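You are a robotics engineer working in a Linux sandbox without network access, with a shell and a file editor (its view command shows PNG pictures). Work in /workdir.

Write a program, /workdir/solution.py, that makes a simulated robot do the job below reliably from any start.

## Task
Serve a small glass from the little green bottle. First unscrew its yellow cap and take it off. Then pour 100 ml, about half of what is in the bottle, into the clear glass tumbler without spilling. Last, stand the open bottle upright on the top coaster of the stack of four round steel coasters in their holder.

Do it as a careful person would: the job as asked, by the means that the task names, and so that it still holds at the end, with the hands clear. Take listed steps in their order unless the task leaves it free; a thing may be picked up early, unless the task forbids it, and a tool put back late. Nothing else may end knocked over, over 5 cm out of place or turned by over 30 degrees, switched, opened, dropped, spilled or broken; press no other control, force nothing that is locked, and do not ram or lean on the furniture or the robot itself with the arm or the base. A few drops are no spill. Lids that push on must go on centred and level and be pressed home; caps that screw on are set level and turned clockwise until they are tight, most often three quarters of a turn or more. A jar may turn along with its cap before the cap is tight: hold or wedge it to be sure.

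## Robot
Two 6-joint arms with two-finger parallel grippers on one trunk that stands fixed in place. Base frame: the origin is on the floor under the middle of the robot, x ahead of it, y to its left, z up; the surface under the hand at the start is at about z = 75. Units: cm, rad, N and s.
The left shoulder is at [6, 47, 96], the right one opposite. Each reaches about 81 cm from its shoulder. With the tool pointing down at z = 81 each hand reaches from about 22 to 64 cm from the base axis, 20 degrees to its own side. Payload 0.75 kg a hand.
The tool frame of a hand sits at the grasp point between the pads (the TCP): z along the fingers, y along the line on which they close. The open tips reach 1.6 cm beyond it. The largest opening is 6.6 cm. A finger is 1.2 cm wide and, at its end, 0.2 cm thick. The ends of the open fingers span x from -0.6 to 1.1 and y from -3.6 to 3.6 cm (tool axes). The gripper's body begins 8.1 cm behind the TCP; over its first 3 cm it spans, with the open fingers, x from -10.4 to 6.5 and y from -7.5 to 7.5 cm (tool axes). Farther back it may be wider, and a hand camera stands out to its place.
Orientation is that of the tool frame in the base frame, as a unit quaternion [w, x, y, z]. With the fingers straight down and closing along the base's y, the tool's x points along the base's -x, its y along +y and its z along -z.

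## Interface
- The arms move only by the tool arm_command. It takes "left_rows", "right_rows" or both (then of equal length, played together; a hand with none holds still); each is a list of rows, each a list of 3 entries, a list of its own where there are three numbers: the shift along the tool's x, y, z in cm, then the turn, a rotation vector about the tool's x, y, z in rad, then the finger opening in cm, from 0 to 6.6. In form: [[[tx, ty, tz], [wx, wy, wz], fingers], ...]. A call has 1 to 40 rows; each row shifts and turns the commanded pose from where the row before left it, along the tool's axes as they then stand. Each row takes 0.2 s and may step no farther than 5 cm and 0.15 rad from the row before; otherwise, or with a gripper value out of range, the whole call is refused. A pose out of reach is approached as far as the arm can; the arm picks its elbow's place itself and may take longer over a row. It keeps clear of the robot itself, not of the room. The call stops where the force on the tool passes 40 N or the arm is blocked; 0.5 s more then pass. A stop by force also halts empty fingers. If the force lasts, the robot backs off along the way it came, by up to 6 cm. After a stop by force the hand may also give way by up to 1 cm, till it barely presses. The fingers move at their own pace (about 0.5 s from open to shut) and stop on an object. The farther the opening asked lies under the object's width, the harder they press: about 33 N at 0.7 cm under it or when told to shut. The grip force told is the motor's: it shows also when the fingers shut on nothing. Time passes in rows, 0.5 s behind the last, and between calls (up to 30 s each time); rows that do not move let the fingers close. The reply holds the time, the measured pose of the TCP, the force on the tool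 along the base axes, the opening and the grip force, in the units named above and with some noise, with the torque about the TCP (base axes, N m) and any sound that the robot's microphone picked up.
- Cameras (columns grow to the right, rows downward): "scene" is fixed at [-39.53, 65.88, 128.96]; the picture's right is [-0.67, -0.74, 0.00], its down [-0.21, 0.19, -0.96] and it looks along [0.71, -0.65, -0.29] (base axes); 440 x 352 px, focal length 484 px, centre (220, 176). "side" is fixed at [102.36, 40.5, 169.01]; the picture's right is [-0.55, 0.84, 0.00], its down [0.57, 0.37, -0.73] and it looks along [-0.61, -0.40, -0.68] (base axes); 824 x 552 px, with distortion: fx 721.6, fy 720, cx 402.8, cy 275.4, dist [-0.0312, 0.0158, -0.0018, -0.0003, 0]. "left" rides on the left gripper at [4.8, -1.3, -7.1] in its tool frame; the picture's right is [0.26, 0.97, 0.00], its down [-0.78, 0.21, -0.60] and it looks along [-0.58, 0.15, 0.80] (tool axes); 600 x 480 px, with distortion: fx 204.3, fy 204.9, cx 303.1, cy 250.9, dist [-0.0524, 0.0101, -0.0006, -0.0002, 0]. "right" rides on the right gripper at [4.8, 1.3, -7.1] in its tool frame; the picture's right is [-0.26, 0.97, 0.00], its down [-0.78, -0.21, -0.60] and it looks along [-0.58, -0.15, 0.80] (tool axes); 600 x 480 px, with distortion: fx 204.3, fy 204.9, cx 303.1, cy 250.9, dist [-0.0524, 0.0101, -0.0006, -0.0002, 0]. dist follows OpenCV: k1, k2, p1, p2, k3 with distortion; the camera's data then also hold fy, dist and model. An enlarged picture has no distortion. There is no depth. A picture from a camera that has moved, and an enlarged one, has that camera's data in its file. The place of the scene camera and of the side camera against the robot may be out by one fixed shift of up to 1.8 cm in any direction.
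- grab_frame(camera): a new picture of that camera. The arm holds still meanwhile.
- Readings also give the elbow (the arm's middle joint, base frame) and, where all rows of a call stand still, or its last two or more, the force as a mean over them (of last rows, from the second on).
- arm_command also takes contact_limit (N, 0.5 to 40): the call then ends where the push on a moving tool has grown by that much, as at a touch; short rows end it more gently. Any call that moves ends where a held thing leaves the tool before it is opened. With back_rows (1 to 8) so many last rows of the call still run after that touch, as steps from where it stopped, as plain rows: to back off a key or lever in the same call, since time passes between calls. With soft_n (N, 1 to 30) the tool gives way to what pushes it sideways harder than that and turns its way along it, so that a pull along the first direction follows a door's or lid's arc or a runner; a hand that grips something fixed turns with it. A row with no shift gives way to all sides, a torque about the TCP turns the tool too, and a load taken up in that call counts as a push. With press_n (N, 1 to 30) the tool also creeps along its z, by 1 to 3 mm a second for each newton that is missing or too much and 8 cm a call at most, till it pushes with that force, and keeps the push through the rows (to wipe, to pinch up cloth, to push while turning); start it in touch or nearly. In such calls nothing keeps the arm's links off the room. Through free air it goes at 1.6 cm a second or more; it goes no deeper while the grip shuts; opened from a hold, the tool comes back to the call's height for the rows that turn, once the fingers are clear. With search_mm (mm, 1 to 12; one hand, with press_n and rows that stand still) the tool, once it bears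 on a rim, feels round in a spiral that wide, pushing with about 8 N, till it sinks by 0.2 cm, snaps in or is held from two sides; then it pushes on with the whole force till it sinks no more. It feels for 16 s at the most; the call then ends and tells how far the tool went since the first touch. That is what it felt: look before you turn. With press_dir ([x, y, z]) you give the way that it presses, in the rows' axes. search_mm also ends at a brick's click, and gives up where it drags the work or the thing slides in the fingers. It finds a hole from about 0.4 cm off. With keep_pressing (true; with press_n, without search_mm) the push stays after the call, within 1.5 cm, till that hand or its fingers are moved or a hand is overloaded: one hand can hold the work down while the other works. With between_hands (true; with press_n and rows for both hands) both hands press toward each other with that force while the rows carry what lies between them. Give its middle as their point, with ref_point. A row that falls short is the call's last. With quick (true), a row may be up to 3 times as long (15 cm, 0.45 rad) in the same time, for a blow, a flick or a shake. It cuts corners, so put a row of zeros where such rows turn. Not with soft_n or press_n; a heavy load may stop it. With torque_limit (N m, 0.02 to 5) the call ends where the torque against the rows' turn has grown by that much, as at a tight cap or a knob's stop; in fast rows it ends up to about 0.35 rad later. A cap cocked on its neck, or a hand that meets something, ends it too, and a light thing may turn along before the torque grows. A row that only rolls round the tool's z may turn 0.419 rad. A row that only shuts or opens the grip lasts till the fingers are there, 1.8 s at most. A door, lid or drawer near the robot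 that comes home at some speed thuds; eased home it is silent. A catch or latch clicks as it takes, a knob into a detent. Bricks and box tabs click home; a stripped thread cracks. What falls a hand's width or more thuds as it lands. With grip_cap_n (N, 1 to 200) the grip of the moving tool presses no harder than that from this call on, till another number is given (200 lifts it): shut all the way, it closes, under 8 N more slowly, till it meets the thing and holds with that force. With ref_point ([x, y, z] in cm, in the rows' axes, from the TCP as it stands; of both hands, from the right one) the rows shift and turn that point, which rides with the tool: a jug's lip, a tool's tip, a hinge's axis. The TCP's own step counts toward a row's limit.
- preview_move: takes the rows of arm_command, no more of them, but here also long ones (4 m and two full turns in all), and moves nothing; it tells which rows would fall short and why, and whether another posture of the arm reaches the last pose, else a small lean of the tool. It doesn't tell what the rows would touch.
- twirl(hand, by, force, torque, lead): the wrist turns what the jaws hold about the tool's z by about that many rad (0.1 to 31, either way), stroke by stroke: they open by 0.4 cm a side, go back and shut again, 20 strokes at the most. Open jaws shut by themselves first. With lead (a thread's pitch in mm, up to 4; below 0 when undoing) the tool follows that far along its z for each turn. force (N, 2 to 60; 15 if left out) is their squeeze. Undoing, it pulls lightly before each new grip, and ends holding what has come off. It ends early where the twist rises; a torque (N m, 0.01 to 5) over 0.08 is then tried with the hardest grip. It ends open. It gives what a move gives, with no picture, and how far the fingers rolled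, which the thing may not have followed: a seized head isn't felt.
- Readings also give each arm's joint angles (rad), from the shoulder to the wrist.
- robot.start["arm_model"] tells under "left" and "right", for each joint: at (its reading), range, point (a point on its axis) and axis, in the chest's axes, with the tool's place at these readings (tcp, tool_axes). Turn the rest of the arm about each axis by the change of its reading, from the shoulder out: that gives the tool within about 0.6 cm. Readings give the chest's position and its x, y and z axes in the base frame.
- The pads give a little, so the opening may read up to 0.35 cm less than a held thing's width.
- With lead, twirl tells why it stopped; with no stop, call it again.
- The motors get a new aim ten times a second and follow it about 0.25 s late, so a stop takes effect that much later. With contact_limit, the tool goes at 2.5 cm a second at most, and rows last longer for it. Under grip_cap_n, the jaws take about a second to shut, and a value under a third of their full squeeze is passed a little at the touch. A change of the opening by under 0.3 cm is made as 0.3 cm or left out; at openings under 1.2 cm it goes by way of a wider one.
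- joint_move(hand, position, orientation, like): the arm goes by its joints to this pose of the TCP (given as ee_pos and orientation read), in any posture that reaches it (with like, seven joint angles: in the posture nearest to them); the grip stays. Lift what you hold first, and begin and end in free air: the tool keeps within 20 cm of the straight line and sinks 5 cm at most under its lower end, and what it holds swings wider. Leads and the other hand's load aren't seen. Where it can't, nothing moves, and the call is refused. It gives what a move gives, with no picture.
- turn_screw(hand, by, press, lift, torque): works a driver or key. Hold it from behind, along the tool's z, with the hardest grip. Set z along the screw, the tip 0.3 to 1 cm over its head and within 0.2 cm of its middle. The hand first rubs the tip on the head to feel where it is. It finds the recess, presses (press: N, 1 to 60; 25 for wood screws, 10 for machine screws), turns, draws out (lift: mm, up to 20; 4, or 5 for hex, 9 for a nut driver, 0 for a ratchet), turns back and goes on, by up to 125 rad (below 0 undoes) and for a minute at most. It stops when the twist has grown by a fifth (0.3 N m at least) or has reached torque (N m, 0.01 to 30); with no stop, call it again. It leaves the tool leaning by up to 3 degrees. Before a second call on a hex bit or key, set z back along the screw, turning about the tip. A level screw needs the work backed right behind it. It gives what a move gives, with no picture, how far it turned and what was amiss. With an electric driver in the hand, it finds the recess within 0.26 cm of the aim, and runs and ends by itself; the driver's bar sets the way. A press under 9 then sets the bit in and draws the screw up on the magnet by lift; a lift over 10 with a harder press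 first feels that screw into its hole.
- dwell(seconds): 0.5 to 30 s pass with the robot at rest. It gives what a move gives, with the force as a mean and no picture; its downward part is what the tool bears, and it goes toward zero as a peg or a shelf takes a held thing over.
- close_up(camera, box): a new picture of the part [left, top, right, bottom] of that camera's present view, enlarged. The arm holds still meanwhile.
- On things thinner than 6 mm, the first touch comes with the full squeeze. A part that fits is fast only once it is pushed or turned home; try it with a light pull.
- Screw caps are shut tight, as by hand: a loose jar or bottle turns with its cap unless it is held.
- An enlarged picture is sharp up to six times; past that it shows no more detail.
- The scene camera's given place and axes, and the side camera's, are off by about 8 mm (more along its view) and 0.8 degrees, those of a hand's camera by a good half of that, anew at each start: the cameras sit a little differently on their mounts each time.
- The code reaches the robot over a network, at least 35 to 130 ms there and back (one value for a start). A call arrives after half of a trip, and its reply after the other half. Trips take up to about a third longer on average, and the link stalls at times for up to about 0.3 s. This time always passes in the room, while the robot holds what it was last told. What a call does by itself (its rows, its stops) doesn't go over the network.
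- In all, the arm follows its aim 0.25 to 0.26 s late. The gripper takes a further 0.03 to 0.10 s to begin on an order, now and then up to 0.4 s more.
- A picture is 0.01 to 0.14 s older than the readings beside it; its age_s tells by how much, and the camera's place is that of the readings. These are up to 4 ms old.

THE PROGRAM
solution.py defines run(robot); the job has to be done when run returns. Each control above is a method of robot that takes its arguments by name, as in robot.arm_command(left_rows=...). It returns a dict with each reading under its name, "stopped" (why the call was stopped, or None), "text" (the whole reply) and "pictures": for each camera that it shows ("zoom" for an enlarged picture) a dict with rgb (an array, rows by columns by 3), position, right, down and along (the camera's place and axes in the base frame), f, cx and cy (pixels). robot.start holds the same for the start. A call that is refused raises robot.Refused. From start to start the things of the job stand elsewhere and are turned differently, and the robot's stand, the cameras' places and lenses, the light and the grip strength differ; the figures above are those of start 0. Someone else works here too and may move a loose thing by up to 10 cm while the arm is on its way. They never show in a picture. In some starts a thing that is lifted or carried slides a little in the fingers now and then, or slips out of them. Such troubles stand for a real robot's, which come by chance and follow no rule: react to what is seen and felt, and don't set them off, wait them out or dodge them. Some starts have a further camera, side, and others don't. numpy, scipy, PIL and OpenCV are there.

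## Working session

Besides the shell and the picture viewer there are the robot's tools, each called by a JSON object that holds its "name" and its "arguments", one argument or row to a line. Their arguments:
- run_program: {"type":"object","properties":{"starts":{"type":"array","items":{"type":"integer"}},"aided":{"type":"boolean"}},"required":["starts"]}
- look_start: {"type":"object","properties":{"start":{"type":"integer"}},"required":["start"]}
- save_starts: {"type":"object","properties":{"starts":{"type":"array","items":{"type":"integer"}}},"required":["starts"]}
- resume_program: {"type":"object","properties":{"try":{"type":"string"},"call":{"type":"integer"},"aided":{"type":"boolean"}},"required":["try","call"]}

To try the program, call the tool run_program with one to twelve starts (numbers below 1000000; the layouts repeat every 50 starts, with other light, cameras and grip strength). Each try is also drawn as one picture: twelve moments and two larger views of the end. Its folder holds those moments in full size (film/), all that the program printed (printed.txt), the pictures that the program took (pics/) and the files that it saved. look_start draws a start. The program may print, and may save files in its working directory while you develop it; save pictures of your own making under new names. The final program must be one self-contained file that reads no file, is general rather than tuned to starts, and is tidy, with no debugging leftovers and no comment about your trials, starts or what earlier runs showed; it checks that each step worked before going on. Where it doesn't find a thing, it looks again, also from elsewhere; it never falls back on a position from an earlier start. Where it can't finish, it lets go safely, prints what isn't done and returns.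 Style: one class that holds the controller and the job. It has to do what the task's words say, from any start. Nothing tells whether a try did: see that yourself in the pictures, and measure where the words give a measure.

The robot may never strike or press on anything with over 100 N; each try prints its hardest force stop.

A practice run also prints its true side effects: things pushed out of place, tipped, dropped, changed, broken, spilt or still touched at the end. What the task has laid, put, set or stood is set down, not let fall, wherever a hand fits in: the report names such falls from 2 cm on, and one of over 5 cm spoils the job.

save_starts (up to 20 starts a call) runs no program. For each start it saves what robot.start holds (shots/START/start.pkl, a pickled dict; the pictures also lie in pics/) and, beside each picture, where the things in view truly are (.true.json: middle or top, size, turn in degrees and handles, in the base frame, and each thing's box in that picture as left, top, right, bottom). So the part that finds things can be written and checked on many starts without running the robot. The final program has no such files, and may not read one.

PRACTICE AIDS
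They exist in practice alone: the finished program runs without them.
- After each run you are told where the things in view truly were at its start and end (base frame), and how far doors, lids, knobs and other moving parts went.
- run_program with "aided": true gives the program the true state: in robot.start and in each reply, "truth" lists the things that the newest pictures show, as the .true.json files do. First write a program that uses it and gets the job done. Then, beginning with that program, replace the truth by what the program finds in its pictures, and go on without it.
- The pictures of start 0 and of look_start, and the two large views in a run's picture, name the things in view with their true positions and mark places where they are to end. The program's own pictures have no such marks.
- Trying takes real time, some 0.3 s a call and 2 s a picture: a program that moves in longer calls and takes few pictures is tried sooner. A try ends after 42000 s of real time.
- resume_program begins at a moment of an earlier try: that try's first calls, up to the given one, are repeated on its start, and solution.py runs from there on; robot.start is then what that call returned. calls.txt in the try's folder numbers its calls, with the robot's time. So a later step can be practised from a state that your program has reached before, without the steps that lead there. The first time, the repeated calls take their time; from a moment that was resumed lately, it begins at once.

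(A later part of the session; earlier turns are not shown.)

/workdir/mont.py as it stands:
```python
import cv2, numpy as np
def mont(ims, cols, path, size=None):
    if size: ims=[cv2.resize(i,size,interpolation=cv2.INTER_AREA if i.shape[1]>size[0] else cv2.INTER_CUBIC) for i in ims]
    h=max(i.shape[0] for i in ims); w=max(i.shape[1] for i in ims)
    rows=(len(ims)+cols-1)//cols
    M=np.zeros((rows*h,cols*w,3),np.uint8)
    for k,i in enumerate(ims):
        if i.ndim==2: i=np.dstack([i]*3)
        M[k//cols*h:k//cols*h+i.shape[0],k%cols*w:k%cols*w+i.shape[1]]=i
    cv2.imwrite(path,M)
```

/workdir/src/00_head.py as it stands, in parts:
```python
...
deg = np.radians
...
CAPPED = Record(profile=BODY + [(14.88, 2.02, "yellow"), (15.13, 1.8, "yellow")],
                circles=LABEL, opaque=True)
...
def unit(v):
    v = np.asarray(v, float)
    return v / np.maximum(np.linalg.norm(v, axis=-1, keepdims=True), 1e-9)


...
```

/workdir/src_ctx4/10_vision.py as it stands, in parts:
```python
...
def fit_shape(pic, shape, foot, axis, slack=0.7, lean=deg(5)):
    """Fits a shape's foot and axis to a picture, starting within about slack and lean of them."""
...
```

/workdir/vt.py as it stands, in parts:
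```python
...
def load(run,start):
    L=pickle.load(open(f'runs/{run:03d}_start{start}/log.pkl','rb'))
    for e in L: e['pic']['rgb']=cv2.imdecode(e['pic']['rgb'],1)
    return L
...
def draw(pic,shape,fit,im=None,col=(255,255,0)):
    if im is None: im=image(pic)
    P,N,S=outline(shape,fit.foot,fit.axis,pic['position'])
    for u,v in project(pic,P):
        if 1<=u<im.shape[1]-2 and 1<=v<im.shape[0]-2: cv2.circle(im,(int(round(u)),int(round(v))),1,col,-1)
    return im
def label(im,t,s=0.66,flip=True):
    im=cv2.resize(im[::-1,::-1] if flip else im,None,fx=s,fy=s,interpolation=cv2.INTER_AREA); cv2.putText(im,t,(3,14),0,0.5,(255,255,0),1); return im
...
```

View /workdir/v/h.png

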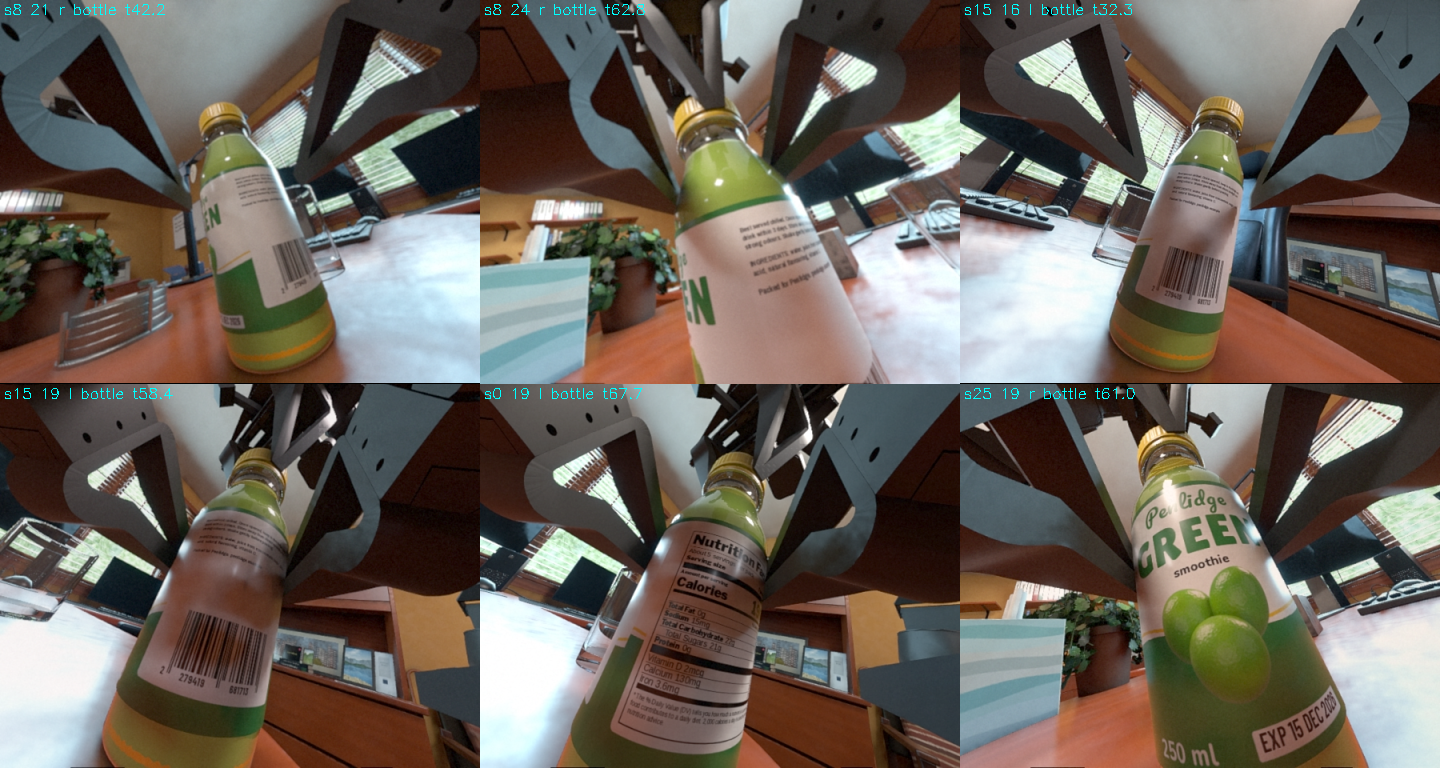

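```bash
cd /workdir && cat > t_h.py <<'E'
from vt import *
ims=[]
for s,j in ((8,24),(15,19),(0,19),(25,19)):
    e=load(16,s)[j]; pic=e['pic']; p,R=e['pose'][e['hand']]; a=R@e['held']
    t0=time.time()
    fits=[fit_shape(pic,CAPPED,p-h*a,a,0.4,deg(4)) for h in np.arange(5.6,12,1.0)]
    print(s,f'{time.time()-t0:.1f}s', 'true h', p[2]-75)
    for f in fits:
        h=(p-f.foot)@f.axis; print('  ',f'{f.quality:.2f} h {h:.2f}', 'off',R.T@(f.foot+h*f.axis-p),'axis',R.T@f.axis, e['held'])
    f=max(fits,key=lambda f:f.quality); ims.append(label(draw(pic,CAPPED,f),str(s),1.0))
mont(ims,2,'v/h.png')
E
python3 t_h.py
```

```text
8 0.3s true h 10.200000000000003
   0.25 h 5.36 off [ 0.09  0.01 -0.39] axis [-0.98  0.01 -0.22] [-0.98  0.02 -0.21]
   0.27 h 6.75 off [-0.01 -0.27  0.04] axis [-0.98  0.02 -0.21] [-0.98  0.02 -0.21]
   0.31 h 7.53 off [ 0.03 -0.08 -0.19] axis [-0.99 -0.02 -0.16] [-0.98  0.02 -0.21]
   0.34 h 8.49 off [ 0.03 -0.07 -0.17] axis [-0.99 -0.01 -0.16] [-0.98  0.02 -0.21]
   0.32 h 9.49 off [ 0.03 -0.05 -0.2 ] axis [-0.99 -0.01 -0.17] [-0.98  0.02 -0.21]
   0.46 h 11.02 off [ 0.04 -0.04 -0.21] axis [-0.99 -0.01 -0.17] [-0.98  0.02 -0.21]
   0.34 h 11.85 off [ 0.01 -0.02 -0.09] axis [-0.99 -0.   -0.15] [-0.98  0.02 -0.21]
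15 0.3s true h 6.650000000000006
   0.35 h 5.33 off [ 0.04  0.06 -0.23] axis [-0.98  0.   -0.18] [-0.98 -0.03 -0.2 ]
   0.55 h 6.95 off [ 0.04  0.05 -0.2 ] axis [-0.98  0.   -0.18] [-0.98 -0.03 -0.2 ]
   0.61 h 7.24 off [ 0.05  0.04 -0.27] axis [-0.98  0.   -0.19] [-0.98 -0.03 -0.2 ]
   0.51 h 8.06 off [ 0.03  0.05 -0.19] axis [-0.98 -0.   -0.18] [-0.98 -0.03 -0.2 ]
   0.36 h 9.24 off [ 0.06  0.04 -0.29] axis [-0.98 -0.   -0.21] [-0.98 -0.03 -0.2 ]
   0.28 h 10.44 off [ 0.08  0.11 -0.33] axis [-0.98  0.02 -0.22] [-0.98 -0.03 -0.2 ]
   0.28 h 11.16 off [ 0.16 -0.13 -0.56] axis [-0.96 -0.04 -0.27] [-0.98 -0.03 -0.2 ]
0 0.3s true h 7.519999999999996
   0.37 h 5.92 off [ 0.07  0.09 -0.32] axis [-0.98 -0.01 -0.21] [-0.98 -0.02 -0.2 ]
   0.45 h 6.81 off [0.   0.27 0.07] axis [-1.    0.03 -0.09] [-0.98 -0.02 -0.2 ]
   0.52 h 7.45 off [ 0.    0.11 -0.  ] axis [-0.98  0.01 -0.19] [-0.98 -0.02 -0.2 ]
   0.49 h 8.66 off [ 0.03  0.14 -0.17] axis [-0.99  0.   -0.16] [-0.98 -0.02 -0.2 ]
   0.44 h 9.71 off [ 0.05  0.13 -0.25] axis [-0.98  0.   -0.18] [-0.98 -0.02 -0.2 ]
   0.35 h 10.60 off [-0.01 -0.    0.05] axis [-0.98 -0.02 -0.18] [-0.98 -0.02 -0.2 ]
   0.32 h 11.84 off [ 0.18  0.11 -0.65] axis [-0.97 -0.   -0.26] [-0.98 -0.02 -0.2 ]
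25 0.3s true h 7.1299999999999955
   0.42 h 5.75 off [ 0.01 -0.21 -0.07] axis [-1.   -0.   -0.08] [-0.98  0.07 -0.19]
   0.64 h 6.84 off [ 0.04 -0.18 -0.22] axis [-0.98  0.   -0.18] [-0.98  0.07 -0.19]
   0.65 h 7.07 off [ 0.04 -0.17 -0.24] axis [-0.98  0.   -0.18] [-0.98  0.07 -0.19]
   0.50 h 8.59 off [ 0.07 -0.17 -0.33] axis [-0.98  0.   -0.21] [-0.98  0.07 -0.19]
   0.42 h 9.74 off [ 0.05 -0.17 -0.28] axis [-0.98  0.   -0.19] [-0.98  0.07 -0.19]
   0.35 h 10.81 off [ 0.08 -0.16 -0.37] axis [-0.98  0.   -0.21] [-0.98  0.07 -0.19]
   0.32 h 11.29 off [ 0.14 -0.13 -0.54] axis [-0.97  0.01 -0.25] [-0.98  0.07 -0.19]
```

View /workdir/v/h.png

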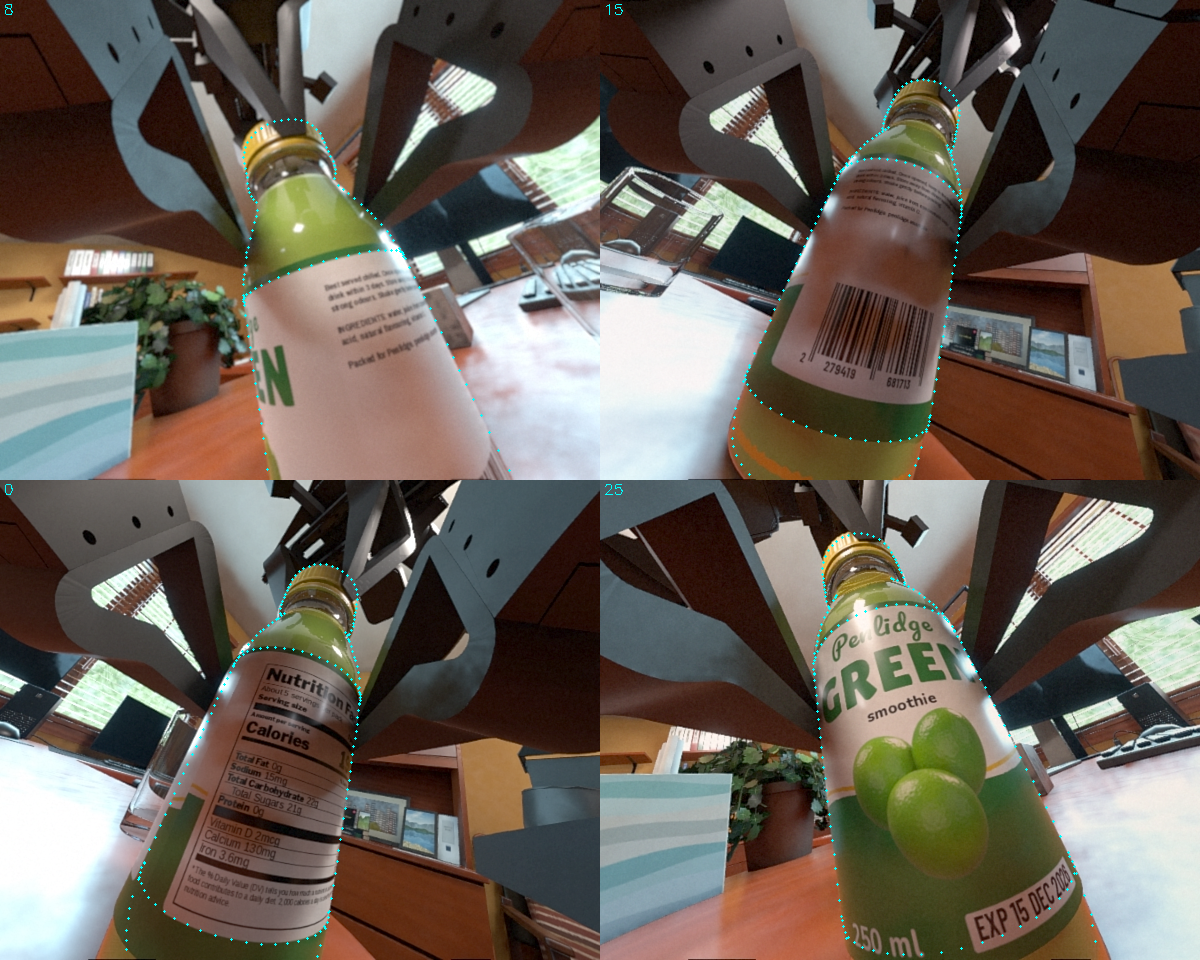

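```bash
cd /workdir && python3 - <<'E'
import cv2,glob,numpy as np
from mont import mont
ims=[]
for s in (0,25,8):
    for c in ('scene','side'):
        f=glob.glob(f'shots/{s}/pics/*{c}.png')
        if f:
            im=cv2.imread(f[0]); ims.append(cv2.resize(im,(824,552)) if c=='side' else cv2.copyMakeBorder(cv2.resize(im,(690,552)),0,0,0,134,0)); print(s,c)
mont(ims[:4],2,'v/h.png')
E
cat shots/0/pics/000_side.true.json | python3 -c "
import json,sys
j=json.load(sys.stdin); j=j if isinstance(j,list) else j.get('things',j)
for t in j: print({k:t[k] for k in t if k in('name','centre','size','foot_top_z')})"
```

```text
0 scene
0 side
25 scene
25 side
8 scene
8 side
{'name': 'smoothie bottle', 'centre': [49.3, 3.4, 82.4], 'size': [5.6, 5.6, 14.8], 'foot_top_z': [75.0, 89.8]}
{'name': 'tumbler', 'centre': [44.4, -10.3, 79.6], 'size': [8.0, 7.8, 9.2], 'foot_top_z': [75.0, 84.2]}
{'name': 'steel coaster', 'centre': [46.0, 14.0, 77.7], 'size': [8.2, 8.2, 0.7], 'foot_top_z': [77.4, 78.1]}
{'name': 'lid', 'centre': [49.3, 3.4, 89.4], 'size': [4.1, 4.1, 1.5], 'foot_top_z': [88.6, 90.1]}
{'name': 'paper tissue', 'centre': [27.3, 37.5, 87.3]}
{'name': 'steel coaster', 'centre': [46.0, 14.0, 77.0], 'size': [8.2, 8.2, 0.7], 'foot_top_z': [76.7, 77.4]}
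{'name': 'steel coaster', 'centre': [46.0, 14.0, 76.3], 'size': [8.2, 8.2, 0.7], 'foot_top_z': [76.0, 76.7]}
{'name': 'steel coaster', 'centre': [46.0, 14.0, 75.6], 'size': [8.2, 8.2, 0.7], 'foot_top_z': [75.3, 76.0]}
{'name': 'coaster holder', 'centre': [46.0, 14.0, 76.8], 'size': [9.7, 9.7, 3.6], 'foot_top_z': [75.0, 78.6]}
{'name': 'tissue box', 'centre': [27.2, 37.5, 81.4], 'size': [11.4, 11.4, 12.8], 'foot_top_z': [75.0, 87.8]}
{'name': 'marble paperweight', 'centre': [63.5, 21.9, 78.6], 'size': [8.5, 8.5, 7.2], 'foot_top_z': [75.0, 82.2]}
```

View /workdir/v/h.png

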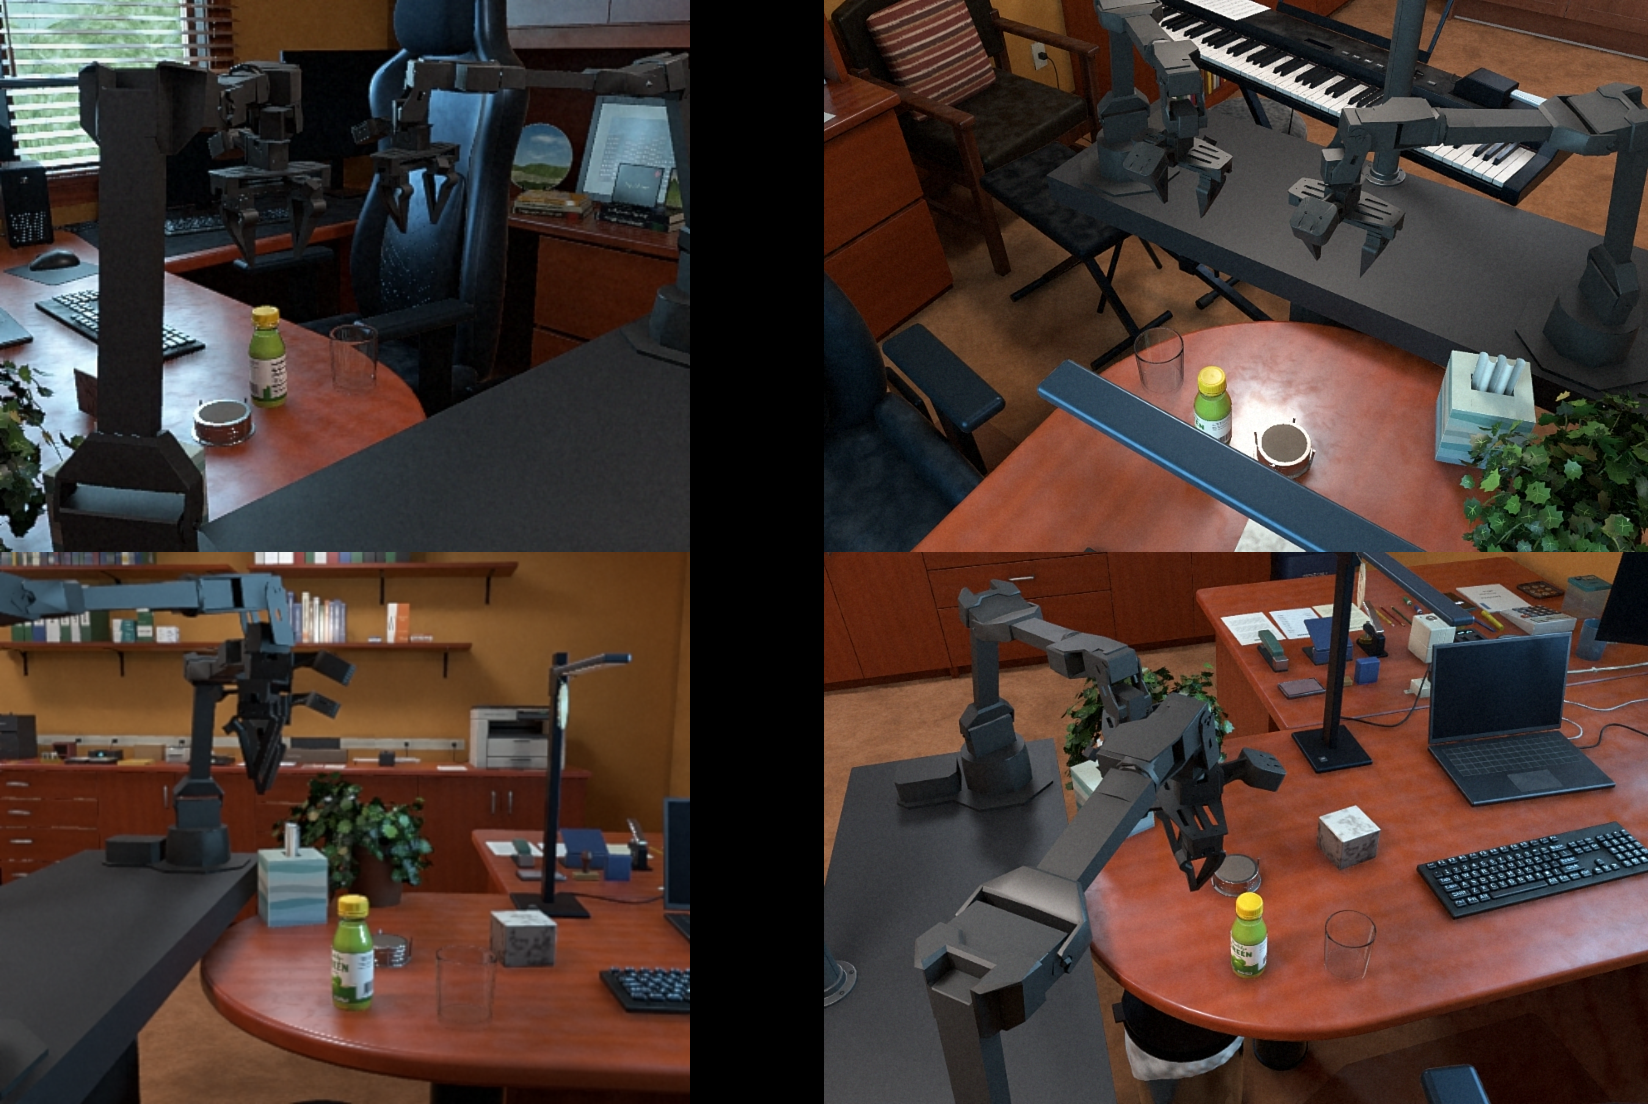

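```bash
cd /workdir && python3 - <<'E'
from vt import *
import pickle
S=pickle.load(open('shots/25/start.pkl','rb'))['pictures']
def ray(c,u,v):
    p=S[c]; return np.array(p['position']),unit(np.array(p['along'])+np.array(p['right'])*(u-p['cx'])/p['f']+np.array(p['down'])*(v-p['cy'])/p['f'])
def tri(a,b):
    h,w=S['scene']['rgb'].shape[:2]; H,W=S['side']['rgb'].shape[:2]
    A=ray('scene',a[0]*w/690,(a[1]-552)*h/552); B=ray('side',(b[0]-824)*W/824,(b[1]-552)*H/552)
    t=np.linalg.lstsq(np.c_[A[1],-B[1]],B[0]-A[0],rcond=None)[0]; return A[0]+t[0]*A[1],B[0]+t[1]*B[1]
print('pole foot',tri((548,900),(1330,742)));print('head tip',tri((622,658),(1465,621))); print('laptop corner',tri((664,800),(1436,643)))
S0=pickle.load(open('shots/0/start.pkl','rb'))['pictures']['side']
for u,v in ((1052-824,378),(1390-824,552)):
    d=unit(np.array(S0['along'])+np.array(S0['right'])*(u-S0['cx'])/S0['f']+np.array(S0['down'])*(v-S0['cy'])/S0['f']); print(S0['position']+d*(121-S0['position'][2])/d[2])
E
```

```text
pole foot (array([80.16, 52.94, 74.55]), array([81.48, 52.88, 75.37]))
head tip (array([ 80.62,  10.31, 122.42]), array([ 81.36,  10.07, 122.97]))
laptop corner (array([102.91,  53.15,  96.17]), array([104.8 ,  52.67,  97.59]))
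[ 77.86   6.64 121.  ]
[ 76.36  36.94 121.  ]
```

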